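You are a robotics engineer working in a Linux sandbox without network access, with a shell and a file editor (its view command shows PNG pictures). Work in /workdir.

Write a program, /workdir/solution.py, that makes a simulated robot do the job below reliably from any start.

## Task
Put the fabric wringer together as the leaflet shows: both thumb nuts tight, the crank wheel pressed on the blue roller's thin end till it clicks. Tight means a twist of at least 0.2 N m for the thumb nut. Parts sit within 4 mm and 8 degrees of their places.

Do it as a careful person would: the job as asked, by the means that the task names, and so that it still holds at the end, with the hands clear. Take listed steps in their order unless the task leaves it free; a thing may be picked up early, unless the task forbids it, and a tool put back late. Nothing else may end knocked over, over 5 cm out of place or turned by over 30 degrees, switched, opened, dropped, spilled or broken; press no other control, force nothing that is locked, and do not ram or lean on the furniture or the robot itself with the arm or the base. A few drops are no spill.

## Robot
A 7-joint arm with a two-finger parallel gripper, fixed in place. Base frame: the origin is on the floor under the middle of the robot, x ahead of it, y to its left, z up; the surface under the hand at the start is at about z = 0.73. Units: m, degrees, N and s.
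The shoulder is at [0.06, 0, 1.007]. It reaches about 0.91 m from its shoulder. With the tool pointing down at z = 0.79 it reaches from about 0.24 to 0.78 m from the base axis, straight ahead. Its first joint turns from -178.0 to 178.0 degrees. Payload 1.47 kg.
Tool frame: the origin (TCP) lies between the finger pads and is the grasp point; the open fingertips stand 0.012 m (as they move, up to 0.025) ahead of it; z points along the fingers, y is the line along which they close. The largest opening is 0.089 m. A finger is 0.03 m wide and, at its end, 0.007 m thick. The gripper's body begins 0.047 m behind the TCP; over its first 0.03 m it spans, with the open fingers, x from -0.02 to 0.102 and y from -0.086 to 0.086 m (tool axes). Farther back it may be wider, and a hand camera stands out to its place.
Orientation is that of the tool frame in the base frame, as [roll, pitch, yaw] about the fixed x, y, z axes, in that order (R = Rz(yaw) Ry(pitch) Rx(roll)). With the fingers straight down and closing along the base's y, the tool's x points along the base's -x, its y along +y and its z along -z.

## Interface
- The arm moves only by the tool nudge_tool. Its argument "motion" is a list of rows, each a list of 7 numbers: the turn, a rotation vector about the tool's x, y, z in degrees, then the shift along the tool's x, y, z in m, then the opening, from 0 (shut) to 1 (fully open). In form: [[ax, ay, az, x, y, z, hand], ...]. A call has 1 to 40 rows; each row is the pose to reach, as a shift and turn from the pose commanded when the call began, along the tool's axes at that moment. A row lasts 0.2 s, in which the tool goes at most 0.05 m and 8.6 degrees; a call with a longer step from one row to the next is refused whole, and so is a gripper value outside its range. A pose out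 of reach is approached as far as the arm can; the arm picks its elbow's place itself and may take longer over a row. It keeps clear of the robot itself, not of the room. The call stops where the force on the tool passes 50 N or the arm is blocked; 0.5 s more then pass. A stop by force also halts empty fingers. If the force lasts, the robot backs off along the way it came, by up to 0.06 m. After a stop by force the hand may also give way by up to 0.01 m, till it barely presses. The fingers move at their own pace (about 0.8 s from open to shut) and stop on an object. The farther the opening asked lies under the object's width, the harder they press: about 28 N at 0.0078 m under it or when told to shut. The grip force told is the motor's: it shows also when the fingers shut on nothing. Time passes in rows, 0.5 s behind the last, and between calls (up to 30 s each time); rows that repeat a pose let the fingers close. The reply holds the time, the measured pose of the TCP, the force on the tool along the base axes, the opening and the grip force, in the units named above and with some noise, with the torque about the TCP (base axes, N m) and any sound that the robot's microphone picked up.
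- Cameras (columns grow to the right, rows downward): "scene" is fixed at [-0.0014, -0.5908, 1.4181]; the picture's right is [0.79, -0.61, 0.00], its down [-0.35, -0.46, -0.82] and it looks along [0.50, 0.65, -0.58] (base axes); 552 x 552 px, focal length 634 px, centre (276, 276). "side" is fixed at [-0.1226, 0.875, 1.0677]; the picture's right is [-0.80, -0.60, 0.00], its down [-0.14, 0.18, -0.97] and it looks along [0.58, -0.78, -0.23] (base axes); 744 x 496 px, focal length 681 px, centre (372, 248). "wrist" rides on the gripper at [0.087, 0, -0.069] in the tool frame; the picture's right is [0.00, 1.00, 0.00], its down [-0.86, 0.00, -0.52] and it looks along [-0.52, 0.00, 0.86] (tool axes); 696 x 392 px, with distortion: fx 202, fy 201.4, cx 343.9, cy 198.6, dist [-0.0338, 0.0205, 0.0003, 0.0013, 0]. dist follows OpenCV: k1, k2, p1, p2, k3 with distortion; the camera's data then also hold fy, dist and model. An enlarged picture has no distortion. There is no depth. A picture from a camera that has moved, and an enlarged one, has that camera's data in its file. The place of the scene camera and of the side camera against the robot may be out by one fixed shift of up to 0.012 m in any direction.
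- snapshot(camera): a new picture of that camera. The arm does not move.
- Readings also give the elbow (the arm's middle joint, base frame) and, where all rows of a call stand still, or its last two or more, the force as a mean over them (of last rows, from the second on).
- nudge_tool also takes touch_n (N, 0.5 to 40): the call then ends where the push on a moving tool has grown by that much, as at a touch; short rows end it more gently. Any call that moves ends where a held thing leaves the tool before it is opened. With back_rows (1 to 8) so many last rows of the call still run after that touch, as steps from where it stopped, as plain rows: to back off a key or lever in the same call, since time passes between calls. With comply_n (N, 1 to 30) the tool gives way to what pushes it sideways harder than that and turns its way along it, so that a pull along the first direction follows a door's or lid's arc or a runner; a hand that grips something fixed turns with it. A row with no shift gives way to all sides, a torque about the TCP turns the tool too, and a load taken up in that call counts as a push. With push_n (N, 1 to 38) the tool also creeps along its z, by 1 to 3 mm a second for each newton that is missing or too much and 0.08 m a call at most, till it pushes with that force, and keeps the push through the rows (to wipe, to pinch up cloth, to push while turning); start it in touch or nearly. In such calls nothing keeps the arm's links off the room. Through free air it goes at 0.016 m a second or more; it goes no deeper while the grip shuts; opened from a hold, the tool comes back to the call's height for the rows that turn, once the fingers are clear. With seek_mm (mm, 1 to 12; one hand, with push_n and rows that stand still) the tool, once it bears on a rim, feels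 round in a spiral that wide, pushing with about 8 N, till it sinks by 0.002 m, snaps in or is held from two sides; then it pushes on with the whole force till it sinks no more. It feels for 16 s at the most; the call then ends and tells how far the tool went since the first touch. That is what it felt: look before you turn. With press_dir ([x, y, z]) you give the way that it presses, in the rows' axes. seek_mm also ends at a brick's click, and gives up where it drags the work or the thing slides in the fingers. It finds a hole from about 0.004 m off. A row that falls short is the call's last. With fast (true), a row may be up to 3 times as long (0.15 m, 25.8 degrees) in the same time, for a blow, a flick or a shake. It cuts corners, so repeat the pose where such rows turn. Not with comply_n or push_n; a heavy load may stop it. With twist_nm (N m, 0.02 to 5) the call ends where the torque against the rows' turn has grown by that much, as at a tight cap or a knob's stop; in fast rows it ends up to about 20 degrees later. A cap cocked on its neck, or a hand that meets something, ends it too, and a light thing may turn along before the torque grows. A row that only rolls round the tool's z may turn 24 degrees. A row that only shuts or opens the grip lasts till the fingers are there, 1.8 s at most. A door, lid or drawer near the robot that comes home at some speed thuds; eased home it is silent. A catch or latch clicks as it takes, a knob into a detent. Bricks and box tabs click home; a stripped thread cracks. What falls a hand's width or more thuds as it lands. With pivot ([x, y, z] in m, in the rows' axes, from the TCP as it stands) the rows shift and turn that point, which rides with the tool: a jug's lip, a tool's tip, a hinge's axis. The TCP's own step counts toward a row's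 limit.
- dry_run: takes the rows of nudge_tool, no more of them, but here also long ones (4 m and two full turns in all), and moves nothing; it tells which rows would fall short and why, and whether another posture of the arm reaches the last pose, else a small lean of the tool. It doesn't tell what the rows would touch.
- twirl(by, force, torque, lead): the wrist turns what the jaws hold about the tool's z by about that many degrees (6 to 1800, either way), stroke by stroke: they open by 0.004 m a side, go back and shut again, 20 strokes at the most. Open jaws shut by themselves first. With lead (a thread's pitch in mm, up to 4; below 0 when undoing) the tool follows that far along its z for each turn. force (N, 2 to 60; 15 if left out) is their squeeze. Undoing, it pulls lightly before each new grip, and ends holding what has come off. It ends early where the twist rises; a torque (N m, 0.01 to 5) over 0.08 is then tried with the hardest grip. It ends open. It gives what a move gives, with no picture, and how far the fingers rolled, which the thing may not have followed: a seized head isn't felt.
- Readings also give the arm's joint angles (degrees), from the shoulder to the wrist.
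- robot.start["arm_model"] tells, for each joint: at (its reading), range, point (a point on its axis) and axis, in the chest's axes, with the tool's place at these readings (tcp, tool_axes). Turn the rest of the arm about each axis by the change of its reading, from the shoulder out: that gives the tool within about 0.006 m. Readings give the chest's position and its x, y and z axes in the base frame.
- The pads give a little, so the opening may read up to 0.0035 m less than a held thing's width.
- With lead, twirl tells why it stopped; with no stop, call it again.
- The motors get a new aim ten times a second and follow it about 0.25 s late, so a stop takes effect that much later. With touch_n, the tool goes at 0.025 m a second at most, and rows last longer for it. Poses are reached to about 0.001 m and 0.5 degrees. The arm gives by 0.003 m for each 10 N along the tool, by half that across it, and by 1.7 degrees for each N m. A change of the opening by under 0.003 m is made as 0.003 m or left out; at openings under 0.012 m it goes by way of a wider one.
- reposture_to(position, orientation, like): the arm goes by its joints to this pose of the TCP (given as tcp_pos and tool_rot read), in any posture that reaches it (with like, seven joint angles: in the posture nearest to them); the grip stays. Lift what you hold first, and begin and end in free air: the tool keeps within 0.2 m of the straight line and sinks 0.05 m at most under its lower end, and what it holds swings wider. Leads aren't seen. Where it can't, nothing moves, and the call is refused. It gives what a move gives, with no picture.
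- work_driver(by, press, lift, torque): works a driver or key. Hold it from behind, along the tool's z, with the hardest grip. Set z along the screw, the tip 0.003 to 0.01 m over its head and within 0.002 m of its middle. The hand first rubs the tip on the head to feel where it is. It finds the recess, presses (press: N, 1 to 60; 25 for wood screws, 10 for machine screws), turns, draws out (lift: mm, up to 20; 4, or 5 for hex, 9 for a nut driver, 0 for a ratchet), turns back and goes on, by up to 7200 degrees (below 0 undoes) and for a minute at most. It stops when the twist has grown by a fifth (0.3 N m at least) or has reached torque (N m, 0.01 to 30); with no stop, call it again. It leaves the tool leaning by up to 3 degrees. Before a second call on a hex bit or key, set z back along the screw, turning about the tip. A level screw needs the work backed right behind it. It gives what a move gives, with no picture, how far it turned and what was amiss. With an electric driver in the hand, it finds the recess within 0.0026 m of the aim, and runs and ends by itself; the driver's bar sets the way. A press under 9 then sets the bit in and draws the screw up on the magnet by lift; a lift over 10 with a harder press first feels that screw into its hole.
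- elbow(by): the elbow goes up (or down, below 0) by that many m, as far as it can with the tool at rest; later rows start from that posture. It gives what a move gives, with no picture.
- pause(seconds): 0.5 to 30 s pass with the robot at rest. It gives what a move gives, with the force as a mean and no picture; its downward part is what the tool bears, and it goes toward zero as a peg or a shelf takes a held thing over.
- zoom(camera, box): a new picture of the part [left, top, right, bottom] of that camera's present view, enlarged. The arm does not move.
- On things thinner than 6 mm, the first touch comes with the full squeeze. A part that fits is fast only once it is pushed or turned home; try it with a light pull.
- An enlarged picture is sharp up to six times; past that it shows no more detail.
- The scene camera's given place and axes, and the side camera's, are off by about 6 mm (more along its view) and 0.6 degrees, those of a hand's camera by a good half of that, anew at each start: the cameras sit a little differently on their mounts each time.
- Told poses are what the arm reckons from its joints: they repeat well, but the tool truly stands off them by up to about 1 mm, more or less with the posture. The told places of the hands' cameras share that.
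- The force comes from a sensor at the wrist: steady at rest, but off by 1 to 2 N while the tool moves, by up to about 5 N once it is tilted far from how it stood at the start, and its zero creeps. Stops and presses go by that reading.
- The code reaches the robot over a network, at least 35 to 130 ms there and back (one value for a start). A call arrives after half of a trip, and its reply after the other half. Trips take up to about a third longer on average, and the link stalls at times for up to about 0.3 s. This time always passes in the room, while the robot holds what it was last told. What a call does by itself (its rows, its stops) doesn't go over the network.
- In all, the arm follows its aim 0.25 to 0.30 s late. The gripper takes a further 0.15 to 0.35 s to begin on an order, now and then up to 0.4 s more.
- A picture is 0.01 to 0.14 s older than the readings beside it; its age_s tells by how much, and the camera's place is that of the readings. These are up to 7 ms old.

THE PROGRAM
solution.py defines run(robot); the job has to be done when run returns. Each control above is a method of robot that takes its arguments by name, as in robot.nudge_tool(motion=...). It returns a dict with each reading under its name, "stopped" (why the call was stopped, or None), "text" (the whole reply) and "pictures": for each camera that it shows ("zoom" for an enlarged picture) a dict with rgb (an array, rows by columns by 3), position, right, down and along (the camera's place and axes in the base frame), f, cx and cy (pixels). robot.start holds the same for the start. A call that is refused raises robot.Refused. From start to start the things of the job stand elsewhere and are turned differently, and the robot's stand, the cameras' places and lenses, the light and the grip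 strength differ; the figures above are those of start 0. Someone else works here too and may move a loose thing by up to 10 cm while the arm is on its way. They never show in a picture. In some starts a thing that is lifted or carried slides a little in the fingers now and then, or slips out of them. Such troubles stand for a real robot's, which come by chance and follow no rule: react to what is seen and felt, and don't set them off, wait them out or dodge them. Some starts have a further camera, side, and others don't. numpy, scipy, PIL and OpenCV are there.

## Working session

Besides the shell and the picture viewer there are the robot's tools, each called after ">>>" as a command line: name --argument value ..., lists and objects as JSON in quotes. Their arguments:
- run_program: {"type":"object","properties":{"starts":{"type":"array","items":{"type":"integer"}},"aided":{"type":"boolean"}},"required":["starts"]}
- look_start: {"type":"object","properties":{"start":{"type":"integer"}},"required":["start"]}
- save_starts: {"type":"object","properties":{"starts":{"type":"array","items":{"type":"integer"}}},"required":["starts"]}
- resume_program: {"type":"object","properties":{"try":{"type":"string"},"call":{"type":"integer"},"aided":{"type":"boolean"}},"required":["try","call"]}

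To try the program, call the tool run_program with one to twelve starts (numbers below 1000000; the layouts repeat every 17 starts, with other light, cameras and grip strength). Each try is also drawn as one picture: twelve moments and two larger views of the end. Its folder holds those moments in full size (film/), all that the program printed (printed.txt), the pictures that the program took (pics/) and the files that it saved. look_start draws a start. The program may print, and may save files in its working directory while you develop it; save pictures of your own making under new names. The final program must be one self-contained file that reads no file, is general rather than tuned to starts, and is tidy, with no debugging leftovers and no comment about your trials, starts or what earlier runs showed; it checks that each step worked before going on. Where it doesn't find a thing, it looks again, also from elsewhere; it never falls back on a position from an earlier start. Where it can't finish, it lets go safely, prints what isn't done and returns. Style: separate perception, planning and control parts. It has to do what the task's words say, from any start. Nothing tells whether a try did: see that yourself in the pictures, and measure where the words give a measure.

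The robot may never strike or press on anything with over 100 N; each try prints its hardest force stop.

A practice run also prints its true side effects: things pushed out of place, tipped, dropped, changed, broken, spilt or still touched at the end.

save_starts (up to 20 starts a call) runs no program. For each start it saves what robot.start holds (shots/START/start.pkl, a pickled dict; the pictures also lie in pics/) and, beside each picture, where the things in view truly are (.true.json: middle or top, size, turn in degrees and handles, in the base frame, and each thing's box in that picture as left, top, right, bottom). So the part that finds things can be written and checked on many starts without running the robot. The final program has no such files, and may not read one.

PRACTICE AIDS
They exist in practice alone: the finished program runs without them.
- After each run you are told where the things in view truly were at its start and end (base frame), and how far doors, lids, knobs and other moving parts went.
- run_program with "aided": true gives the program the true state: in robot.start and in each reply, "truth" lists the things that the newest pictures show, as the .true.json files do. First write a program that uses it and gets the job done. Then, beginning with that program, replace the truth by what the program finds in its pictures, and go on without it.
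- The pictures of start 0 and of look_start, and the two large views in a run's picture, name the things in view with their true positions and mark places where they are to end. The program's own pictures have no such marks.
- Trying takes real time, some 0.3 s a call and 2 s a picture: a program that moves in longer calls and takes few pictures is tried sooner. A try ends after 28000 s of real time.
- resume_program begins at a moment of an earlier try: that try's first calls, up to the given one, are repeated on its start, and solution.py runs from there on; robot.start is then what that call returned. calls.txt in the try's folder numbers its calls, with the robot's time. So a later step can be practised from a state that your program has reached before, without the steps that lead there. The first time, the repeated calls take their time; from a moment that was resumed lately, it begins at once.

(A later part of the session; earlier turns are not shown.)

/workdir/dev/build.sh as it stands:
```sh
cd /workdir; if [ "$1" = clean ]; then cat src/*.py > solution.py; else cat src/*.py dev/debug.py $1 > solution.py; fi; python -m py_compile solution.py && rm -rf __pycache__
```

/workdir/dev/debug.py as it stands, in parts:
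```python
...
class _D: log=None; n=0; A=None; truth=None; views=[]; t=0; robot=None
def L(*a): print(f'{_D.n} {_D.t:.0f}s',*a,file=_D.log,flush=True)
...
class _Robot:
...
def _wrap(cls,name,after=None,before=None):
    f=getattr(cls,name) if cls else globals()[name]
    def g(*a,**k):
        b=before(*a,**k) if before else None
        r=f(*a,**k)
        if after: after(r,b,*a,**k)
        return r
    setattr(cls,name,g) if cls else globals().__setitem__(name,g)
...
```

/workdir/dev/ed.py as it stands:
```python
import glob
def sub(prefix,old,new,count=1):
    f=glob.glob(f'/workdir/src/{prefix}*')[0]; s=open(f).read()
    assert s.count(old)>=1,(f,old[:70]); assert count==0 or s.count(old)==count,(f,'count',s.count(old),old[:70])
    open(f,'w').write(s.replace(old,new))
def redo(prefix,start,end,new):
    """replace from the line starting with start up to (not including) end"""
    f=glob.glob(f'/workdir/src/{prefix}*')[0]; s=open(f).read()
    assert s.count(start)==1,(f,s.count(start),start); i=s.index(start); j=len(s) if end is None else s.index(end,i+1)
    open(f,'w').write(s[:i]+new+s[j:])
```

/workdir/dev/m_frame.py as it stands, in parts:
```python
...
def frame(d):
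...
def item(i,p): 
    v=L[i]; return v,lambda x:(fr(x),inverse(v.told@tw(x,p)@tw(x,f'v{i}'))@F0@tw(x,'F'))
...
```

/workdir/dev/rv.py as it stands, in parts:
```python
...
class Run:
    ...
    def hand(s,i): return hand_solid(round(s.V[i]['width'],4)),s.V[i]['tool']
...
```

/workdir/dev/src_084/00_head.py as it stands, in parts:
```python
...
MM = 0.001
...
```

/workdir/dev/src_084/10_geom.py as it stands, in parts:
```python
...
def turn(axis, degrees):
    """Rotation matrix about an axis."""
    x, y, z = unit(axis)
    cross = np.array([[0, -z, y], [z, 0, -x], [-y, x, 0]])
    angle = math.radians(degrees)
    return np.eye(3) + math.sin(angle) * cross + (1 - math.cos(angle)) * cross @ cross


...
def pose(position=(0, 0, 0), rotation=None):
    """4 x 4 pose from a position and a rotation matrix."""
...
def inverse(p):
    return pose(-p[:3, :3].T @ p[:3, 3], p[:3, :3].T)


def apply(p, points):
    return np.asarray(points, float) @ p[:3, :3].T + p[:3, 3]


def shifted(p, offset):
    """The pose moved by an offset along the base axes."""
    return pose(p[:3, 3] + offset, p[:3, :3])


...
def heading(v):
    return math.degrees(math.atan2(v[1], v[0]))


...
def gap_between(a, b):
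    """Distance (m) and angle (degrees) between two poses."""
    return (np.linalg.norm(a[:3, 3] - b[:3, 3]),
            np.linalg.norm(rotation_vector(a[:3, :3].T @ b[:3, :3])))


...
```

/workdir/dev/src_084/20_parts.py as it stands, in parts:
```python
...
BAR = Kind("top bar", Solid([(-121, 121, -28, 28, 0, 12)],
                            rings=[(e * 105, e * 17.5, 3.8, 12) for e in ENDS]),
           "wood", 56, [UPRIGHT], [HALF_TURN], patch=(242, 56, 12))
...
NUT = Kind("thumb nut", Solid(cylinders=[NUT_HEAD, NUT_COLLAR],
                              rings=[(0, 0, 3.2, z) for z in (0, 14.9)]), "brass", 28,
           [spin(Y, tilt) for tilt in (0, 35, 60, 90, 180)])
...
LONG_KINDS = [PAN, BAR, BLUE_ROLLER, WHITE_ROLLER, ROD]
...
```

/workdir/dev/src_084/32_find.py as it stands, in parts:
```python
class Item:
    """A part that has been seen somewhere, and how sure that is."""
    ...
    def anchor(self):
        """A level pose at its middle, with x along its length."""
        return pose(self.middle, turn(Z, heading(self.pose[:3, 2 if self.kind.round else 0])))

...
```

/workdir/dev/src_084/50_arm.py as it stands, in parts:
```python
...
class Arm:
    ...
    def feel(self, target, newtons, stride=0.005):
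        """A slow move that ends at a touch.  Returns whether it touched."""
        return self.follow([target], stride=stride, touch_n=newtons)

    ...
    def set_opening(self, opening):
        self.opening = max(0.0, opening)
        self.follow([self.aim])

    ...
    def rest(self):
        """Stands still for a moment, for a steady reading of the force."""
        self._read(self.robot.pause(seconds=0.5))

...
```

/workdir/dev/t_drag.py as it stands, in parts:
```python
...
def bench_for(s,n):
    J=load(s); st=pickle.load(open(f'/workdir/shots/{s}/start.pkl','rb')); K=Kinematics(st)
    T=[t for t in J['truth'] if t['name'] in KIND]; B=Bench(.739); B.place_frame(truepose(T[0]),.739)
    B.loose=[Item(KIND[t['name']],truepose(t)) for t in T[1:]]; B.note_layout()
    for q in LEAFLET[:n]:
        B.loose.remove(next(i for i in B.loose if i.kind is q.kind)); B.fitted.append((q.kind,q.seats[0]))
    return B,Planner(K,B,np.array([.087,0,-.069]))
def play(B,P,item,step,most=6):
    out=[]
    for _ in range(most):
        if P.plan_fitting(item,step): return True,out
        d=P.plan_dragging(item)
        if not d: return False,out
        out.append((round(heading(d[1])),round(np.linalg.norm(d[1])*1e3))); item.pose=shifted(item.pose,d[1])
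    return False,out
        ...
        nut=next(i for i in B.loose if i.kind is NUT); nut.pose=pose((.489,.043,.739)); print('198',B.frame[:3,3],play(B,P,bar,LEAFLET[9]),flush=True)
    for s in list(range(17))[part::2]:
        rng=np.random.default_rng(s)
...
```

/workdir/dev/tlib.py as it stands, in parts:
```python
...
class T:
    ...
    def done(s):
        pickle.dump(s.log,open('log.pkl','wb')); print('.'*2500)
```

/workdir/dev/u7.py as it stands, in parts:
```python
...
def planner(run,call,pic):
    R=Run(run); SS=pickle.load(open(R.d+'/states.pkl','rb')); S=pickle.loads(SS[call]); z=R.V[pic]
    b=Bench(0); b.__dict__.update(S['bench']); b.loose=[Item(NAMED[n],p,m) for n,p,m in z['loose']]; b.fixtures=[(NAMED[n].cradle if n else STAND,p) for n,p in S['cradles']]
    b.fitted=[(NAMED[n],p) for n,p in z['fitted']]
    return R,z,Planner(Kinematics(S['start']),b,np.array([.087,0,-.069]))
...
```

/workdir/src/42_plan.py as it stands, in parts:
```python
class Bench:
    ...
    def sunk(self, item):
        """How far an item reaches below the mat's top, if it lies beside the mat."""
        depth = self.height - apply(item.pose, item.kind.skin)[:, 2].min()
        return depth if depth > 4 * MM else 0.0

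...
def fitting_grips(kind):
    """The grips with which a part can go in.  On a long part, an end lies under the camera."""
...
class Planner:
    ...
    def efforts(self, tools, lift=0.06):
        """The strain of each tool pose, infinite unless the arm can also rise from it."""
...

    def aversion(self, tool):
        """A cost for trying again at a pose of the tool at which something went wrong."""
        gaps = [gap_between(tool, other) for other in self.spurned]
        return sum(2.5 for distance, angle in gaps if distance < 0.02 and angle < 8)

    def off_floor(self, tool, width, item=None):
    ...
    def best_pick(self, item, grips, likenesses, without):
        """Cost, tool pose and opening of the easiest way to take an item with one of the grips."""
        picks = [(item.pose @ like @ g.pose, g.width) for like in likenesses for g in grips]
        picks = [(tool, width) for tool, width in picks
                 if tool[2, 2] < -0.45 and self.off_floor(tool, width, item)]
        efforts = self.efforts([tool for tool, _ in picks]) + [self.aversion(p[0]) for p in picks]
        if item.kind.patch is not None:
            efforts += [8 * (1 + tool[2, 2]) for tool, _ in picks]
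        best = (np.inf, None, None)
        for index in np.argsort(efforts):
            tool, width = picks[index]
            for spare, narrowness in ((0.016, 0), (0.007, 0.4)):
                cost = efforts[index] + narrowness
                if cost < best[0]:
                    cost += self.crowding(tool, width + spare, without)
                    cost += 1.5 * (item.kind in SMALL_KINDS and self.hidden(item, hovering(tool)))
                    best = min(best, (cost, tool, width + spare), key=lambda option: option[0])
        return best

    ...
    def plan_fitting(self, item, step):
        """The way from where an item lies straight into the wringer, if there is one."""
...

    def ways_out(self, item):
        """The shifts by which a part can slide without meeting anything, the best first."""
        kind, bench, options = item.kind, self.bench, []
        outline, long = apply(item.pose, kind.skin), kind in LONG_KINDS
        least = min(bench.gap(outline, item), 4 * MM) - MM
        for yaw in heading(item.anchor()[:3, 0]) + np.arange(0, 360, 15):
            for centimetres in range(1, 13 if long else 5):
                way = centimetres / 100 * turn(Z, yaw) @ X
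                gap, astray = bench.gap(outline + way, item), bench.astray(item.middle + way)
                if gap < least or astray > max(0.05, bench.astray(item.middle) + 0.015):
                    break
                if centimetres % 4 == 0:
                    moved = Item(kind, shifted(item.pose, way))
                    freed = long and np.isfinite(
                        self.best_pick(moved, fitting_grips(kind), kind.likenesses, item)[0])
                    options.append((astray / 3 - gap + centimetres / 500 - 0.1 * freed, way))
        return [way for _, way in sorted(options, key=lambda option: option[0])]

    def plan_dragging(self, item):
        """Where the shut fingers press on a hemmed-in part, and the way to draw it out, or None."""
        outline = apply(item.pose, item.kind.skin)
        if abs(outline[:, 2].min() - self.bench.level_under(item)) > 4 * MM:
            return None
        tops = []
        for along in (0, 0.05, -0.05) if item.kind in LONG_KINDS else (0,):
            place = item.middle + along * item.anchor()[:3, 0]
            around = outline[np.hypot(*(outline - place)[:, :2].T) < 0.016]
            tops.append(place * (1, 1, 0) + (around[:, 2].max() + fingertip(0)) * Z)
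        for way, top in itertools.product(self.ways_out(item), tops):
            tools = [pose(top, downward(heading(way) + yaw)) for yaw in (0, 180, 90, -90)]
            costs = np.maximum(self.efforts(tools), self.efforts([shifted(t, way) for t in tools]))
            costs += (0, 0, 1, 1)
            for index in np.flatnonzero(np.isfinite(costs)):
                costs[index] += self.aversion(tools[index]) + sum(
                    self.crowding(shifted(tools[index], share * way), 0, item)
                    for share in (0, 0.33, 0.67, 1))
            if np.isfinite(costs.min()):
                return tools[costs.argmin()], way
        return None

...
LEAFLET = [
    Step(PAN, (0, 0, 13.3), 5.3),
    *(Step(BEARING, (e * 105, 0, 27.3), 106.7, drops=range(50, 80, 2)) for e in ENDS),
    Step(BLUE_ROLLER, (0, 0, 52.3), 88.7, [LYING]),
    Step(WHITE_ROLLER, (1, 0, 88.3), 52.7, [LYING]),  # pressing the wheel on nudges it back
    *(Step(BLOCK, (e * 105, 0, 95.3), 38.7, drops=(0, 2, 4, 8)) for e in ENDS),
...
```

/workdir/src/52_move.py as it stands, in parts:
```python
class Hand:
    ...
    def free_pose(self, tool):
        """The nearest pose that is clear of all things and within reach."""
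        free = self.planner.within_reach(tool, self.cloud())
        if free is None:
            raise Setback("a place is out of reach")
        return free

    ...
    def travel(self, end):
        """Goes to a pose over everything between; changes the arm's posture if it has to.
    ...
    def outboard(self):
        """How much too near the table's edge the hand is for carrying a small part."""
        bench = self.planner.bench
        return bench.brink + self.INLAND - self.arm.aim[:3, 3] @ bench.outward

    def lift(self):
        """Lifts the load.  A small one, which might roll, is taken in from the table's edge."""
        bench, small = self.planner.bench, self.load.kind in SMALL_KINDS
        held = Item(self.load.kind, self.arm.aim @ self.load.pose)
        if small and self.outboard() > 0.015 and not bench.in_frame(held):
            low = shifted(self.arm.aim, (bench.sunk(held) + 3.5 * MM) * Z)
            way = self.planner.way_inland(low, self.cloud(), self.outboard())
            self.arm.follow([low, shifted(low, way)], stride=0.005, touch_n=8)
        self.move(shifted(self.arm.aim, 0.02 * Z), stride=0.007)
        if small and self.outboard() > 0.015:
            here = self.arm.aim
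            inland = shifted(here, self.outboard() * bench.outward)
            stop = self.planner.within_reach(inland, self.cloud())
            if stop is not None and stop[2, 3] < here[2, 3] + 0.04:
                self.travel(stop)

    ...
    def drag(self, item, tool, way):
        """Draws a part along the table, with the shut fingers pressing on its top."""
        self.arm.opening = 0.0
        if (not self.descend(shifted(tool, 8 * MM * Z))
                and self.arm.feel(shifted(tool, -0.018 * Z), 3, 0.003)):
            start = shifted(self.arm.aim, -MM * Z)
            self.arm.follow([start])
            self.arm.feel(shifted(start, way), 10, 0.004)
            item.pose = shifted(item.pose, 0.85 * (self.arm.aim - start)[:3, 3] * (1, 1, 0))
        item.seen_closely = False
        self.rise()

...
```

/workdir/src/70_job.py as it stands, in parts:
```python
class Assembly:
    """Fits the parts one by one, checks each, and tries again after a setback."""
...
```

```bash
cd /workdir/dev && python - <<'EOF'
from ed import *
sub('52_move','''            low = shifted(self.arm.aim, (bench.sunk(held) + 3.5 * MM) * Z)
''','''            depth = bench.height - apply(held.pose, held.kind.skin)[:, 2].min()
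            low = shifted(self.arm.aim, (max(0, depth) + 3.5 * MM) * Z)
''')
EOF
cat >> debug.py <<'EOF'
_wrap(Planner,'way_inland',lambda r,b,s,t,c,d:L('  inland',round(d*1e3),r*1e3))
_wrap(Hand,'lift',lambda r,b,s:L('  lifted',round(s.outboard()*1e3),s.arm.width))
EOF
cat > x_15.py <<'EOF'
# up to the first nut's pick; the bar is let fall close beside the frame
_lu=Assembly.line_up; _D.done=set()
def _line_up(s,st):
    n=len(s.bench.fitted)
    if n==9 and n not in _D.done:
        _D.done.add(n); l=s.hand.load; f=s.bench.frame; side=-np.sign(f[:3,1]@f[:3,3])
        goals=[f@pose((-.06,side*.094,0),turn(Z,side*6))@like for like in BAR.likenesses]
        T=min((g@inverse(l.pose) for g in goals),key=lambda t:gap_between(t,s.arm.aim)[1])
        s.planner.MARGIN=.006
        s.hand.travel(s.hand.free_pose(T)); L('DROP',apply(inverse(f)@s.arm.tool,l.middle)*1e3); del s.planner.MARGIN
        s.arm.set_opening(s.arm.width+.004); s.arm.rest(); raise Dropped
    if n==10: raise SystemExit
    return _lu(s,st)
Assembly.line_up=_line_up
_r2=run
def run(robot):
    try: _r2(robot)
    except SystemExit: print('enough')
EOF
cd .. && bash dev/build.sh dev/x_15.py
```

```text
(no output)
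```

>>> run_program --starts '[198,206]' --aided true

```text
start 198: the program ran to its end; ended at 766 s after 485 calls; force stops 0; side effects: wr nut2 is still touched; picture: runs/085_start198/film.png
truly, at the start (base frame, m): wringer frame middle [0.638, 0.02, 0.819], turned -90.0 degrees; drip pan middle [0.578, -0.31, 0.747], turned -90.0 degrees; blue drive roller middle [0.628, 0.315, 0.764], turned -180.0 degrees; white roller middle [0.7, 0.325, 0.764], turned -180.0 degrees; top bar middle [0.528, 0.325, 0.745], turned -90.0 degrees; brass bearing middle [0.44, 0.068, 0.748], turned 88.0 degrees; pressure block middle [0.608, -0.131, 0.752], turned -12.0 degrees; red spring middle [0.436, -0.01, 0.749], turned -144.0 degrees; guide rod middle [0.663, -0.28, 0.757], turned 0.0 degrees; brass bearing middle [0.537, 0.134, 0.748], turned -62.0 degrees; pressure block middle [0.433, 0.108, 0.752], turned -115.0 degrees; red spring middle [0.571, -0.131, 0.749], turned -43.0 degrees; guide rod middle [0.711, -0.28, 0.757], turned 0.0 degrees; thumb nut middle [0.49, 0.043, 0.746], turned -26.0 degrees; thumb nut middle [0.417, -0.133, 0.746], turned 32.0 degrees; crank wheel middle [0.478, -0.35, 0.767], turned -90.0 degrees
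truly, at the end (base frame, m): wringer frame middle [0.638, 0.02, 0.819], turned -90.0 degrees; drip pan middle [0.639, 0.019, 0.76], turned 90.0 degrees; blue drive roller middle [0.638, 0.011, 0.791], turned -180.0 degrees; white roller middle [0.638, 0.019, 0.827], turned -180.0 degrees; top bar middle [0.638, 0.021, 0.879], turned -90.0 degrees; brass bearing middle [0.638, 0.125, 0.775], turned 90.0 degrees; pressure block middle [0.639, 0.125, 0.847], turned 90.0 degrees; red spring middle [0.639, -0.085, 0.862], turned -137.0 degrees; guide rod middle [0.663, -0.28, 0.757], turned 0.0 degrees; brass bearing middle [0.638, -0.085, 0.775], turned -90.0 degrees; pressure block middle [0.639, -0.085, 0.847], turned -90.0 degrees; red spring middle [0.639, 0.126, 0.862], turned 74.0 degrees; guide rod middle [0.711, -0.28, 0.757], turned 0.0 degrees; thumb nut middle [0.49, 0.043, 0.746], turned -26.0 degrees; thumb nut middle [0.498, -0.133, 0.77], turned 32.0 degrees; crank wheel middle [0.478, -0.35, 0.767], turned -90.0 degrees
top bar: the part left the fingers
real 788 cpu 105
enough

start 206: the program ran to its end; ended at 785 s after 515 calls; force stops 0; side effects: none; picture: runs/085_start206/film.png
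truly, at the start (base frame, m): wringer frame middle [0.61, 0.076, 0.819], turned -179.0 degrees; drip pan middle [0.587, -0.34, 0.747], turned -91.0 degrees; blue drive roller middle [0.645, 0.284, 0.764], turned 179.0 degrees; white roller middle [0.717, 0.293, 0.764], turned 179.0 degrees; top bar middle [0.545, 0.296, 0.745], turned -91.0 degrees; brass bearing middle [0.45, 0.059, 0.748], turned 42.0 degrees; pressure block middle [0.451, 0.14, 0.752], turned -154.0 degrees; red spring middle [0.576, -0.177, 0.749], turned 109.0 degrees; guide rod middle [0.673, -0.311, 0.757], turned -1.0 degrees; brass bearing middle [0.56, -0.038, 0.748], turned -5.0 degrees; pressure block middle [0.642, -0.103, 0.752], turned 96.0 degrees; red spring middle [0.405, -0.127, 0.74], turned 167.0 degrees; guide rod middle [0.721, -0.312, 0.757], turned -1.0 degrees; thumb nut middle [0.54, -0.09, 0.746], turned 111.0 degrees; thumb nut middle [0.429, 0.002, 0.746], turned -61.0 degrees; crank wheel middle [0.487, -0.379, 0.767], turned -91.0 degrees
truly, at the end (base frame, m): wringer frame middle [0.61, 0.076, 0.819], turned -179.0 degrees; drip pan middle [0.609, 0.075, 0.76], turned 1.0 degrees; blue drive roller middle [0.599, 0.076, 0.791], turned 91.0 degrees; white roller middle [0.608, 0.075, 0.827], turned 90.0 degrees; top bar middle [0.697, -0.053, 0.745], turned -176.0 degrees; brass bearing middle [0.715, 0.076, 0.775], turned 1.0 degrees; pressure block middle [0.714, 0.077, 0.847], turned -179.0 degrees; red spring middle [0.714, 0.077, 0.862], turned -132.0 degrees; guide rod middle [0.673, -0.311, 0.757], turned -1.0 degrees; brass bearing middle [0.504, 0.075, 0.775], turned -179.0 degrees; pressure block middle [0.505, 0.075, 0.847], turned -179.0 degrees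; red spring middle [0.504, 0.075, 0.862], turned -75.0 degrees; guide rod middle [0.721, -0.312, 0.757], turned -1.0 degrees; thumb nut middle [0.541, -0.09, 0.746], turned 111.0 degrees; thumb nut middle [0.429, 0.002, 0.746], turned -61.0 degrees; crank wheel middle [0.487, -0.379, 0.767], turned -91.0 degrees
top bar: the part left the fingers
top bar: a place is out of reach
top bar: it isn't where it was seen
top bar: it doesn't come to lie so that it can be fitted
top bar: a place is out of reach
top bar: a place is out of reach
top bar: a place is out of reach
top bar: a place is out of reach
top bar: a place is out of reach
Not fitted: top bar, thumb nut, thumb nut, guide rod, guide rod, crank wheel
real 811 cpu 90
```

```bash
cd /workdir && for r in 085_start198 085_start206; do echo == $r; grep -A1 "inland" runs/$r/log.txt | cut -c1-120 | grep -v "^--"; awk '/DROP/{f=1} f' runs/$r/log.txt | cut -c1-210 | grep -v "  frame\|  locate\|  load" | head -50; done
```

```text
== 085_start198
127 229s   inland 56 [10.   0.1  0. ]
131 234s   lifted 0 0.0299
270 447s   inland 62 [60.   0.4  0. ]
272 452s   lifted 2 0.0299
293 480s   inland 18 [10.   0.1  0. ]
295 483s   lifted 8 0.0212
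357 573s   inland 61 [60.   0.4  0. ]
359 578s   lifted 1 0.0139
483 760s   inland 81 [80.   0.5  0. ]
485 766s   lifted 1 0.0275
421 668s DROP [-60.4 -93.6  92.9]
422 670s   ! nudge_tool None heard: thud
423 671s SETBACK the part left the fingers ['_skip', 'fit', 'put_in', '_line_up']
424 672s STEP top bar 2
427 677s survey bar93 wheel92 nut84 nut83 rod60 rod52
427 677s  inspect top bar
433 683s  confirm top bar pic88 [ 0.1  0.5 -1.3][ 0.  0. -0.] up 1.0 z 0.0 true[ 0.  -0.1 -0.4] tilt0
438 697s   feel False from [-0.3 -0.1 -0.1] at [-61.7 -93.9  43.2] off [-0.   0.3 -0.6] F [ 0.1  0.2 -0.1] T [-3.  1. -2.] w 0.0
439 699s   feel True from [-0.   0.3 -0.6] at [-61.7 -93.6  35.5] off [-0.   0.6 17.7] F [-0.2 -0.1  0.3] T [ 1. -2.  2.] w 0.0
441 704s   feel False from [-0.   0.6  0.9] at [-140.6  -87.4   35.5] off [0.8 0.2 1. ] F [ 0.1 -1.7  1. ] T [-4.  0. -5.] w 0.0
442 705s  drag top bar [ 6.1 79.8  0. ]
448 712s  confirm top bar pic90 [ 2.2 -0.5  0. ][0. 0. 2.] up 1.0 z 0.0 true[-0.8  1.  -0.4] tilt0
448 712s  pick top bar cost 0.6 tilt 0 0 drop 0 open 72 [ -1.  21.  22. 114. -10.  47. -59.]
452 719s   feel False from [-0.1 -0.1  0.2] at [-156.7  -86.4   22.8] off [-0.1  0.4 -0.3] F [ 0.  -0.  -0.2] T [ 1.  0. -1.] w 0.0716
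455 722s   lifted -57 0.056
463 734s   feel False from [-0.1 -0.3  0.5] at [-24.9  -0.2 167.6] off [ 0.2  0.2 -0. ] F [-0.4 -1.9  0.2] T [-1. -3.  4.] w 0.056
463 734s   ease True 11.0 [ 0.4  0.3 10.5]
464 736s   feel False from [ 0.2  0.2 -0. ] at [-25.   -0.  157.6] off [0.1 0.4 0.5] F [-0.1  0.9  1.4] T [11. -1.  1.] w 0.056
464 736s   ease True 0.0 [0.2 0.5 0.4]
465 737s   push 5 0  at [-25.    0.4 157.4] F [-0.   0.2  1.8] T [-1.  8. -5.] turn [ 0.1 -0.1  0. ] w 0.056
471 744s  fitted top bar 0.93 None pic94:0.93/0.44 true[-0.1  1.  -0.1] tilt0
471 744s STEP thumb nut 1
477 752s   way_up 1.0 [0.09, 0.03]
477 752s  confirm thumb nut pic96 [-1.   1.   0.3][-0.3  0.2  0. ] up 1.0 z 0.0 true[ 0.4  0.1 -0.9] tilt0
477 752s  pick thumb nut cost 0.3 tilt 0 0 drop 0 open 44 [-14.  -5.  -7. 146.  -0.  39.  -0.]
481 758s   feel False from [-0.7 -0.7 -0.3] at [ 150.9 -223.5   27.2] off [-0.8 -0.9 -0.9] F [ 0.  -0.   0.1] T [-1.  0. -1.] w 0.0444
483 760s   inland 81 [80.   0.5  0. ]
485 766s   lifted 1 0.0275
== 085_start206
109 199s   inland 40 [6.5 7.6 0. ]
111 202s   lifted 34 0.0299
265 419s   inland 39 [27.3 12.5  0. ]
267 423s   lifted 12 0.0212
302 468s   inland 81 [80.  -0.5  0. ]
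304 474s   lifted 1 0.014
372 570s DROP [-59.7  93.6  94. ]
373 571s   ! nudge_tool None heard: thud
374 572s SETBACK the part left the fingers ['_skip', 'fit', 'put_in', '_line_up']
375 573s STEP top bar 2
378 576s survey bar93 wheel92 nut80 nut78 rod54 rod52
378 576s  inspect top bar
384 582s  confirm top bar pic82 [-0.6  0.6 -0.5][0. 0. 0.] up 1.0 z 0.0 true[ 0.8 -0.2 -0.2] tilt0
388 592s   feel False from [0.3 0.3 0.1] at [-61.   93.6  44.7] off [ 0.2 -0.1  0.1] F [-0.2  0.2  0.1] T [-3. -5.  0.] w 0.0
389 594s   feel True from [ 0.2 -0.1  0.1] at [-61.   93.   36.2] off [ 0.2 -0.7 17.6] F [ 0.1  0.  -0.1] T [-1.  1. -1.] w 0.0
391 597s   feel False from [-0.  -0.8  1. ] at [-91.3 117.5  36.1] off [ 1.  -1.3  1. ] F [-1.3  1.6  1.9] T [2. 1. 0.] w 0.0
392 598s  drag top bar [ 31.4 -24.8   0. ]
398 604s  confirm top bar pic84 [-1.7  1.7  0. ][ 0.   0.  -2.7] up 1.0 z 0.0 true[-0.  -0.6 -0.2] tilt0
398 604s  pick top bar cost 2.0 tilt 0 0 drop 0 open 72 [  8.  36. -14.  89.  10.  56. 163.]
398 604s SETBACK a place is out of reach ['_skip', 'fit', 'put_in', 'fetch', 'take', 'grip', 'descend', 'free_pose']
398 604s STEP top bar 3
402 615s   feel False from [ 0.3 -0.4 -0.2] at [-85.9 113.3  44.2] off [-0.2 -0.3 -0.4] F [ 0.1 -0.1 -0.1] T [0. 3. 0.] w 0.0
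403 617s   feel True from [-0.2 -0.3 -0.4] at [-85.8 113.8  36.3] off [-0.1  0.2 17.7] F [0.  0.1 0.1] T [ 1. -1.  0.] w 0.0
405 620s   feel True from [-0.3  0.1  0.7] at [-115.4  102.4   36.2] off [8.4 1.4 0.7] F [-0.5  0.8  0.8] T [-1.  3.  0.] w 0.0
406 621s  drag top bar [37.8 13.   0. ]
406 621s  inspect top bar
412 626s  confirm top bar pic86 [-20.8  -5.5   0. ][ 0.   0.  -0.1] up 1.0 z 0.0 true[-0.1 -0.5 -0.2] tilt0
416 632s   feel False from [-0.4 -0.2 -0.4] at [-90.8 111.4  43.8] off [ 0.1 -0.3 -0.8] F [-0.1  0.   0.2] T [1. 1. 0.] w 0.0
417 634s   feel True from [ 0.1 -0.3 -0.8] at [-90.3 111.2  36.2] off [ 0.6 -0.5 17.6] F [-0.2  0.1  0.4] T [-1. -1.  0.] w 0.0
419 638s   feel False from [ 0.3 -0.5  1.1] at [-124.5   89.6   36.1] off [-0.2 -0.3  1. ] F [-1.  -0.5  1. ] T [-5.  2.  0.] w 0.0
420 639s  drag top bar [33.2 22.3  0. ]
426 645s  confirm top bar pic88 [-28.6 -16.1   0. ][-0.  -0.  -0.3] up 1.0 z 0.0 true[ 0.1  0.6 -0.2] tilt0
430 656s   feel False from [-0.2 -0.6 -0.1] at [-91.6 110.5  44.7] off [ 0.1 -0.3  0.1] F [ 0.2 -0.2  0.2] T [2. 3. 0.] w 0.0
431 657s   feel True from [ 0.1 -0.3  0.1] at [-91.1 110.6  36. ] off [ 0.6 -0.2 17.4] F [0. 0. 0.] T [1. 0. 0.] w 0.0
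433 663s   feel False from [ 0.4 -0.1  1.1] at [-11.8 114.9  36.1] off [-0.1 -0.   1.2] F [1.9 0.4 1.1] T [  2. -10.   1.] w 0.0
434 665s  drag top bar [-79.8  -5.1   0. ]
440 672s SETBACK it isn't where it was seen ['_skip', 'fit', 'put_in', 'fetch', 'take', 'approach', 'confirm']
440 672s STEP top bar 4
443 676s survey bar96 nut81 wheel80 nut78 rod54 rod52
443 676s  inspect top bar
449 683s  confirm top bar pic93 [-0.4  0.5 -0.4][0. 0. 0.] up 1.0 z 0.0 true[-0.3  0.  -0.2] tilt0
453 693s   feel False from [ 0.1 -0.4  0.1] at [-75.8 110.7  44.6] off [ 0.3 -0.3  0. ] F [-0.   0.3 -0.3] T [-4.  0.  0.] w 0.0
454 694s   feel True from [ 0.3 -0.3  0. ] at [-76.3 110.9  36.1] off [-0.2 -0.2 17.5] F [-0.1 -0.3  0.3] T [ 4. -3.  1.] w 0.0
456 698s   feel False from [-0.4 -0.2  1.1] at [-111.2  128.4   36.3] off [ 0.4 -0.8  1.4] F [-1.   0.8  0.8] T [0. 2. 0.] w 0.0
457 699s  drag top bar [ 35.9 -17.7   0. ]
457 699s  inspect top bar
463 704s  confirm top bar pic95 [-14.7   8.4   0. ][ 0.   0.  -0.1] up 1.0 z 0.0 true[ 0.4 -0.4 -0.2] tilt0
467 710s   feel False from [-0.1 -0.3  0.5] at [-91.7 119.   44.4] off [-0.4  0.1 -0.2] F [0.  0.2 0. ] T [-2. -1.  0.] w 0.0
468 712s   feel True from [-0.4  0.1 -0.2] at [-92.  118.6  36.2] off [-0.7 -0.3 17.6] F [-0.3 -0.4  0.3] T [3. 1. 1.] w 0.0
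470 715s   feel False from [-0.4 -0.5  1. ] at [-124.9   97.2   36.1] off [-0.1  0.1  1. ] F [-1.8 -0.3  0.6] T [-4.  0. -3.] w 0.0
471 716s  drag top bar [33.3 22.2  0. ]
477 723s  confirm top bar pic97 [-27.9 -16.4   0. ][ 0.  0. -0.] up 1.0 z 0.0 true[-0.1  1.  -0.2] tilt0
481 733s   feel False from [-0.3 -1.  -0.1] at [-93.  117.8  44.3] off [-0.2 -0.5 -0.3] F [ 0.2 -0.  -0.3] T [ 1.  5. -1.] w 0.0
482 735s   feel True from [-0.2 -0.5 -0.3] at [-92.9 117.7  36.2] off [-0.1 -0.6 17.6] F [-0.5  0.   0.7] T [ 1. -4.  2.] w 0.0
484 737s   feel True from [-0.2 -0.7  1.1] at [-102.5  111.9   36.1] off [23.9 15.4  1. ] F [-0.4 -0.1  0.8] T [ 2.  3. -2.] w 0.0
485 738s  drag top bar [33.3 22.2  0. ]
```

```bash
cd /workdir && awk '/^485 /{f=1} f' runs/085_start206/log.txt | cut -c1-210 | grep -v "  frame\|  locate\|  load" | head -30; cat src/40_kin.py | sed -n 8,85p
```

```text
485 738s  drag top bar [33.3 22.2  0. ]
485 738s  inspect top bar
491 743s  confirm top bar pic99 [-8.2 -3.9  0. ][ 0.  0. -0.] up 1.0 z 0.0 true[ 0.6 -0.1 -0.2] tilt0
495 750s   feel False from [ 0.4 -0.2  0. ] at [-93.  116.9  44.2] off [ 0.1 -0.3 -0.4] F [-0.1  0.1 -0. ] T [-3. -3.  0.] w 0.0
496 751s   feel True from [ 0.1 -0.3 -0.4] at [-92.6 116.7  36.1] off [ 0.5 -0.5 17.5] F [ 0.1 -0.2  0. ] T [3. 1. 0.] w 0.0
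498 755s   feel True from [ 0.3 -0.4  0.9] at [-123.8   96.2   36.2] off [2.9 0.7 1.1] F [1.6 1.  0.3] T [-2. -5.  1.] w 0.0
499 756s  drag top bar [33.3 22.2  0. ]
505 762s  confirm top bar pic101 [-25.8 -14.7   0. ][ 0.   0.  -0.2] up 1.0 z 0.0 true[ 0.1  0.7 -0.2] tilt0
509 773s   feel False from [ 0.  -0.  -0.2] at [-93.9 116.4  44.9] off [0.7 0.4 0.3] F [0.2 0.2 0.2] T [-2.  0.  0.] w 0.0
510 774s   feel True from [0.7 0.4 0.3] at [-94.4 116.2  36.1] off [ 0.2  0.2 17.5] F [-0.7  0.   1.5] T [2. 0. 1.] w 0.0
512 778s   feel False from [0.  0.2 1.2] at [-67.6 145.4  36.4] off [ 0.1 -0.1  1.5] F [1.1 1.5 1. ] T [ 3. -1.  1.] w 0.0
513 779s  drag top bar [-26.5 -29.9   0. ]
513 779s SETBACK it doesn't come to lie so that it can be fitted ['_skip', 'fit', 'put_in', 'fetch']
513 779s STEP top bar 5
513 779s SETBACK a place is out of reach ['_skip', 'fit', 'put_in', 'fetch', 'take', 'approach', 'free_pose']
513 779s STEP top bar 6
513 779s SETBACK a place is out of reach ['_skip', 'fit', 'put_in', 'fetch', 'take', 'approach', 'free_pose']
513 779s STEP top bar 7
513 779s SETBACK a place is out of reach ['_skip', 'fit', 'put_in', 'fetch', 'take', 'approach', 'free_pose']
513 779s STEP top bar 8
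513 779s SETBACK a place is out of reach ['_skip', 'fit', 'put_in', 'fetch', 'take', 'approach', 'free_pose']
513 779s STEP top bar 9
513 779s SETBACK a place is out of reach ['_skip', 'fit', 'put_in', 'fetch', 'take', 'approach', 'free_pose']
    """The arm's joints: where they put the tool, and which angles reach a pose."""

    USUAL = np.array([0.0, 0.0, 0.0, 125.0, 0.0, 55.0, 0.0])
    STRAIN = np.array([0.0, 0.3, 1.0, 0.0, 0.25, 0.0, 0.1])
    NEAREST = 0.2
    MARGIN = np.array([10.0, 10.0, 10.0, 3.0, 12.0, 10.0, 8.0])

    def __init__(self, start):
        model = start["arm_model"]
        chest = pose(start["chest position"], np.array(start["chest axes"]).T)
        self.at = np.array(model["at"])
        self.limits = np.array(model["range"]).T + np.outer([1, -1], self.MARGIN)
        self.points = apply(chest, model["point"])
        self.axes = np.array([unit(a) for a in model["axis"]]) @ chest[:3, :3].T
        self.tool = chest @ pose(model["tcp"], squared(np.array(model["tool_axes"]).T))
        self.shoulder = self.points[1]
        self.cross = np.array([np.cross(np.eye(3), a) for a in self.axes])

    def forward(self, joints):
        """Tool poses, joint points and joint axes for rows of joint angles."""
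        angles = np.radians(np.atleast_2d(joints) - self.at)[..., None, None]
        steps = np.tile(np.eye(4), (len(angles), 7, 1, 1))
        steps[..., :3, :3] += (np.sin(angles) * self.cross
                               + (1 - np.cos(angles)) * (self.cross @ self.cross))
        steps[..., :3, 3] = self.points - np.einsum("njab,jb->nja", steps[..., :3, :3], self.points)
        for j in range(1, 7):
            steps[:, j] = steps[:, j - 1] @ steps[:, j]
        points = np.einsum("njab,jb->nja", steps[..., :3, :3], self.points) + steps[..., :3, 3]
        axes = np.einsum("njab,jb->nja", steps[..., :3, :3], self.axes)
        return steps[:, 6] @ self.tool, points, axes

    def solve(self, targets, seeds, rounds=30, relax=0.0):
        """Joint angles for each target from its seed, and whether they reach it."""
        joints = np.array(seeds, float)
        for left in range(rounds, -1, -1):
            tools, points, axes = self.forward(joints)
            turns = Rotation.from_matrix(targets[:, :3, :3] @ tools[:, :3, :3].transpose(0, 2, 1))
            error = np.c_[(targets - tools)[:, :3, 3], 0.3 * turns.as_rotvec()]
            if left == 0:
                return joints, np.linalg.norm(error, axis=1) < 1.0 * MM
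            columns = np.dstack([np.cross(axes, tools[:, None, :3, 3] - points), 0.3 * axes])
            drift = np.radians(self.USUAL - joints) * self.STRAIN * (relax if left > 8 else 0)
            error -= np.einsum("nja,nj->na", columns, drift)
            gram = columns.transpose(0, 2, 1) @ columns + 2e-4 * np.eye(6)
            step = np.degrees(drift + (columns @ np.linalg.solve(gram, error[..., None]))[..., 0])
            step /= np.maximum(1, np.abs(step).max(axis=1, keepdims=True) / 25)
            joints = np.clip(joints + step, *self.limits)

    def strain(self, joints):
        """How awkward a posture is: far from the usual one, near a limit or near a dead point."""
        room = np.minimum(joints - self.limits[0], self.limits[1] - joints)
        cramped = (np.maximum(0, 1 - room[..., [4, 6]] / 25) ** 2).sum(axis=-1)
        cramped += np.maximum(0, 1 - room[..., 3] / 12) ** 2 / 2
        dead = np.maximum(0, 1 - joints[..., 5] / 22) ** 2
        return ((self.STRAIN * np.radians(joints - self.USUAL) ** 2).sum(axis=-1)
                + cramped + np.minimum(dead, 1.5))

    def postures(self, targets):
        """The least awkward posture for each target and its strain, infinite if out of reach."""
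        targets = np.asarray(targets)
        variants = [(0, 0, 55), (0, 70, 55), (0, -70, 55), (0, 0, -25), (35, 0, 55), (-35, 0, 55)]
        seeds = np.tile(self.USUAL, (len(targets), len(variants), 1))
        seeds[:, :, [2, 4, 5]] = variants
        for target, rows in zip(targets, seeds):
            azimuth = heading(target[:3, 3] - 0.2 * target[:3, 2] - self.shoulder)
            rows[:, 0] = azimuth - rows[:, 2]
        tools = self.forward(seeds.reshape(-1, 7))[0]
        many = np.repeat(targets, len(variants), axis=0)
        turns = tools[:, :3, :3].transpose(0, 2, 1) @ many[:, :3, :3]
        roll = np.arctan2(turns[:, 1, 0] - turns[:, 0, 1], turns[:, 0, 0] + turns[:, 1, 1])
        seeds = seeds.reshape(-1, 7)
        seeds[:, 6] = np.degrees(roll)
        joints, reached = self.solve(many, seeds, relax=0.3)
        wrists = self.forward(joints)[1][:, 4] - self.shoulder
        reached &= (np.hypot(wrists[:, 0], wrists[:, 1]) > self.NEAREST) | (wrists[:, 2] > -0.005)
        strains = np.where(reached, self.strain(joints), np.inf).reshape(len(targets), -1)
        best = strains.argmin(axis=1) + np.arange(len(targets)) * len(variants)
        return joints[best], strains.min(axis=1)
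```

View /workdir/runs/085_start206/film.png

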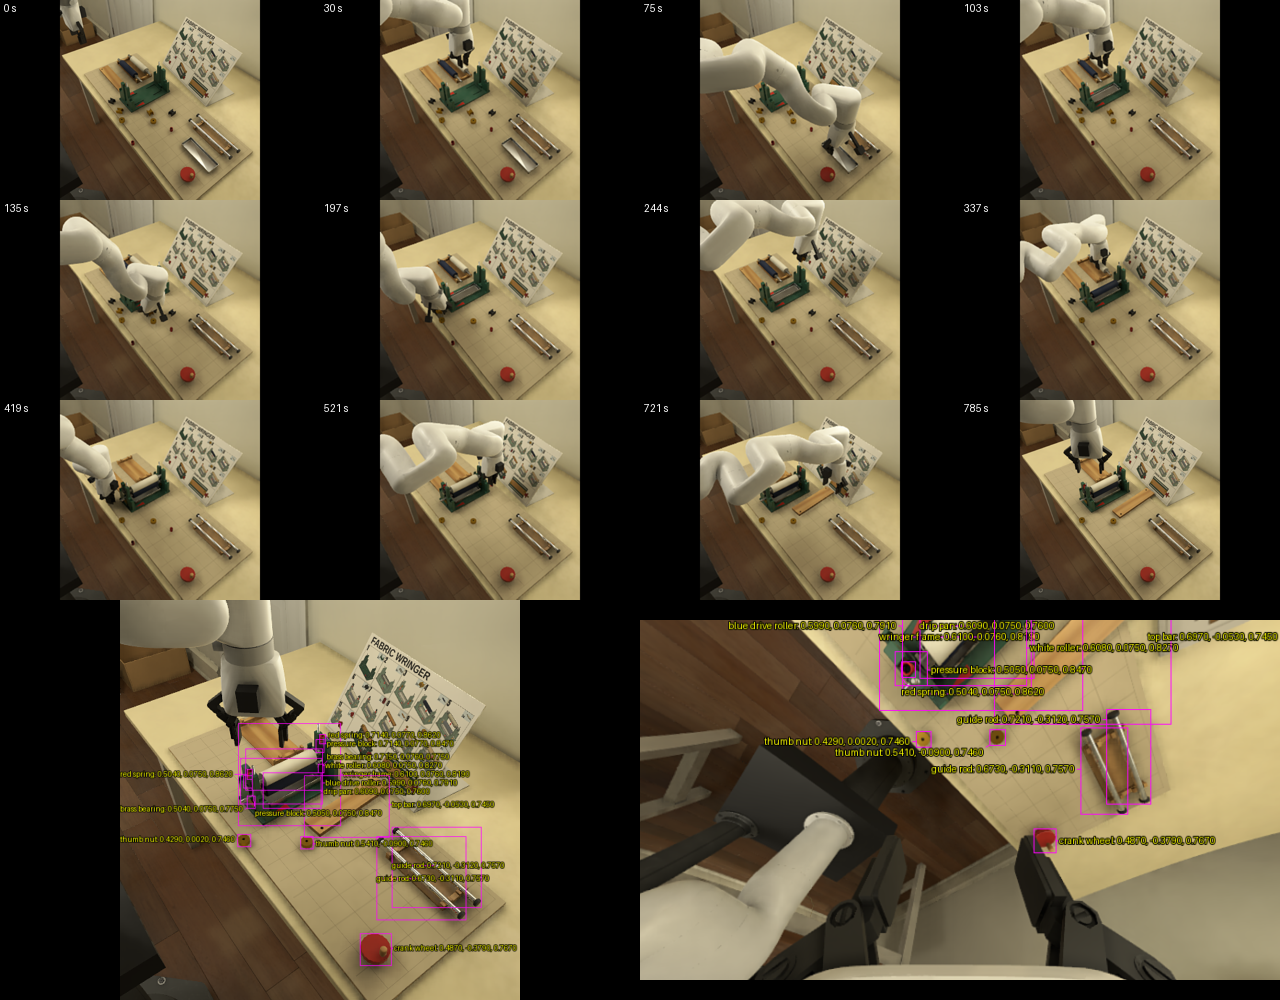

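```bash
cd /workdir/dev && cat > e_drag3.py <<'EOF'
from ed import *
redo('42_plan','    def ways_out(self, item):','    def plan_dragging(self','''    def ways_out(self, item):
        """The shifts by which a part can slide without meeting anything, the best first."""
        kind, bench, options = item.kind, self.bench, []
        outline, long = apply(item.pose, kind.skin), kind in LONG_KINDS
        least = min(bench.gap(outline, item), 4 * MM) - MM
        room_behind = max(MM, bench.far - 0.05 - (outline @ bench.outward).max())
        farthest = max(0.05, bench.astray(item.middle) + 0.015)
        for yaw in heading(item.anchor()[:3, 0]) + np.arange(0, 360, 15):
            for centimetres in range(1, 13 if long else 5):
                way = centimetres / 100 * turn(Z, yaw) @ X
                gap, astray = bench.gap(outline + way, item), bench.astray(item.middle + way)
                if gap < least or astray > farthest or way @ bench.outward > room_behind:
                    break
                if centimetres % 4 == 0:
                    cost = astray / 3 - gap + centimetres / 500
                    if long:
                        moved, grips = Item(kind, shifted(item.pose, way)), fitting_grips(kind)
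                        cost += min(5, self.best_pick(moved, grips, kind.likenesses, item)[0]) / 30
                    options.append((cost, way))
        return [way for _, way in sorted(options, key=lambda option: option[0])]

''')
sub('42_plan','''        efforts = self.efforts([tool for tool, _ in picks]) + [self.aversion(p[0]) for p in picks]
''','''        efforts = self.efforts([tool for tool, _ in picks])
        efforts += [self.aversion(tool, patience=3) for tool, _ in picks]
''')
sub('42_plan','''    def aversion(self, tool):
        """A cost for trying again at a pose of the tool at which something went wrong."""
        gaps = [gap_between(tool, other) for other in self.spurned]
        return sum(2.5 for distance, angle in gaps if distance < 0.02 and angle < 8)
''','''    def aversion(self, tool, patience=np.inf):
        """A cost for trying again at a pose of the tool at which something went wrong."""
        gaps = [gap_between(tool, other) for other in self.spurned]
        failures = sum(distance < 0.02 and angle < 8 for distance, angle in gaps)
        return 2.5 * failures if failures < patience else np.inf
''')
sub('52_move','''            start = shifted(self.arm.aim, -MM * Z)
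''','''            start = shifted(self.arm.aim, -(1.8 if item.kind in LONG_KINDS else 1) * MM * Z)
''')
sub('52_move','self.arm.feel(shifted(start, way), 10, 0.004)','self.arm.feel(shifted(start, way), 12, 0.004)')
EOF
python e_drag3.py && python - <<'EOF'
s=open('/workdir/dev/t_drag.py').read()
s=s.replace("    for s in list(range(17))[part::2]:","""        B,P=bench_for(2,9); bar=next(i for i in B.loose if i.kind is BAR); bar.pose=B.frame@pose((-.06,.094,0),turn(Z,6))
        nut=next(i for i in B.loose if i.kind is NUT); nut.pose=pose((.54,-.09,.739)); print('206',B.frame[:3,3],B.far,play(B,P,bar,LEAFLET[9]),P.plan_fitting(bar,LEAFLET[9]).cost,flush=True)
    for s in list(range(17))[part::2]:""")
open('/workdir/dev/t_drag.py','w').write(s)
EOF
(OMP_NUM_THREADS=1 timeout 570 python t_drag.py 0 > dra.txt 2>&1 & OMP_NUM_THREADS=1 timeout 570 python t_drag.py 1 > drb.txt 2>&1; wait); grep -h "^198\|^206\|FAIL\|sum\|Error" dra.txt drb.txt; cat dra.txt drb.txt | grep "OK \[("
```

```text
198 [0.64 0.02 0.74] (True, [(-99, 80)])
206 [0.61 0.08 0.74] 0.8413353390161905 (True, [(-158, 40)]) 1.1291386003303125
4 top bar [-133.  141.] FAIL [] 0s
4 top bar [47. 91.] FAIL [(119, 40), (134, 40), (-46, 40), (134, 40), (-46, 40), (134, 40)] 6s
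4 top bar [ 82. 120.] FAIL [] 1s
4 drip pan [-126.  119.] FAIL [] 1s
8 guide rod [-14.  79.] FAIL [] 7s
10 top bar [-115.  130.] FAIL [] 0s
10 top bar [101. 122.] FAIL [(-46, 40)] 1s
10 drip pan [-78. 107.] FAIL [(138, 40)] 1s
14 top bar [ 83. 135.] FAIL [] 0s
14 top bar [-91. 144.] FAIL [] 1s
14 drip pan [-60.  99.] FAIL [] 0s
14 guide rod [-27. -78.] FAIL [] 36s
sum 51 63
1 drip pan [ 98. 106.] FAIL [] 0s
3 top bar [-135.  117.] FAIL [] 1s
3 drip pan [-92. 118.] FAIL [] 0s
3 drip pan [-122.  142.] FAIL [] 1s
5 drip pan [-111.   93.] FAIL [] 0s
5 drip pan [ 51. 103.] FAIL [] 0s
15 top bar [-24. 118.] FAIL [] 0s
15 drip pan [93. 94.] FAIL [] 0s
sum 48 56
2 top bar [-121.  100.] OK [(-126, 120)] 1s
2 top bar [120. -95.] OK [(85, 40)] 0s
2 drip pan [-158.   86.] OK [(-162, 80)] 1s
2 drip pan [-97.  97.] OK [(-165, 40)] 1s
4 drip pan [-106.  109.] OK [(-46, 40)] 1s
6 top bar [-121. -100.] OK [(135, 40)] 1s
8 top bar [-101.  -98.] OK [(171, 40)] 2s
8 drip pan [-23.  88.] OK [(-25, 40)] 2s
10 drip pan [-117.  114.] OK [(-51, 40)] 1s
12 top bar [119. 114.] OK [(-160, 120)] 1s
12 top bar [129.  97.] OK [(-160, 120)] 2s
12 top bar [ 93. 104.] OK [(-178, 120)] 1s
14 drip pan [100. 108.] OK [(138, 40)] 1s
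3 top bar [124. -92.] OK [(-64, 40)] 2s
7 top bar [ 109. -124.] OK [(134, 40)] 2s
9 top bar [ 94. -98.] OK [(177, 80)] 2s
11 drip pan [ 99. 121.] OK [(100, 40)] 1s
```

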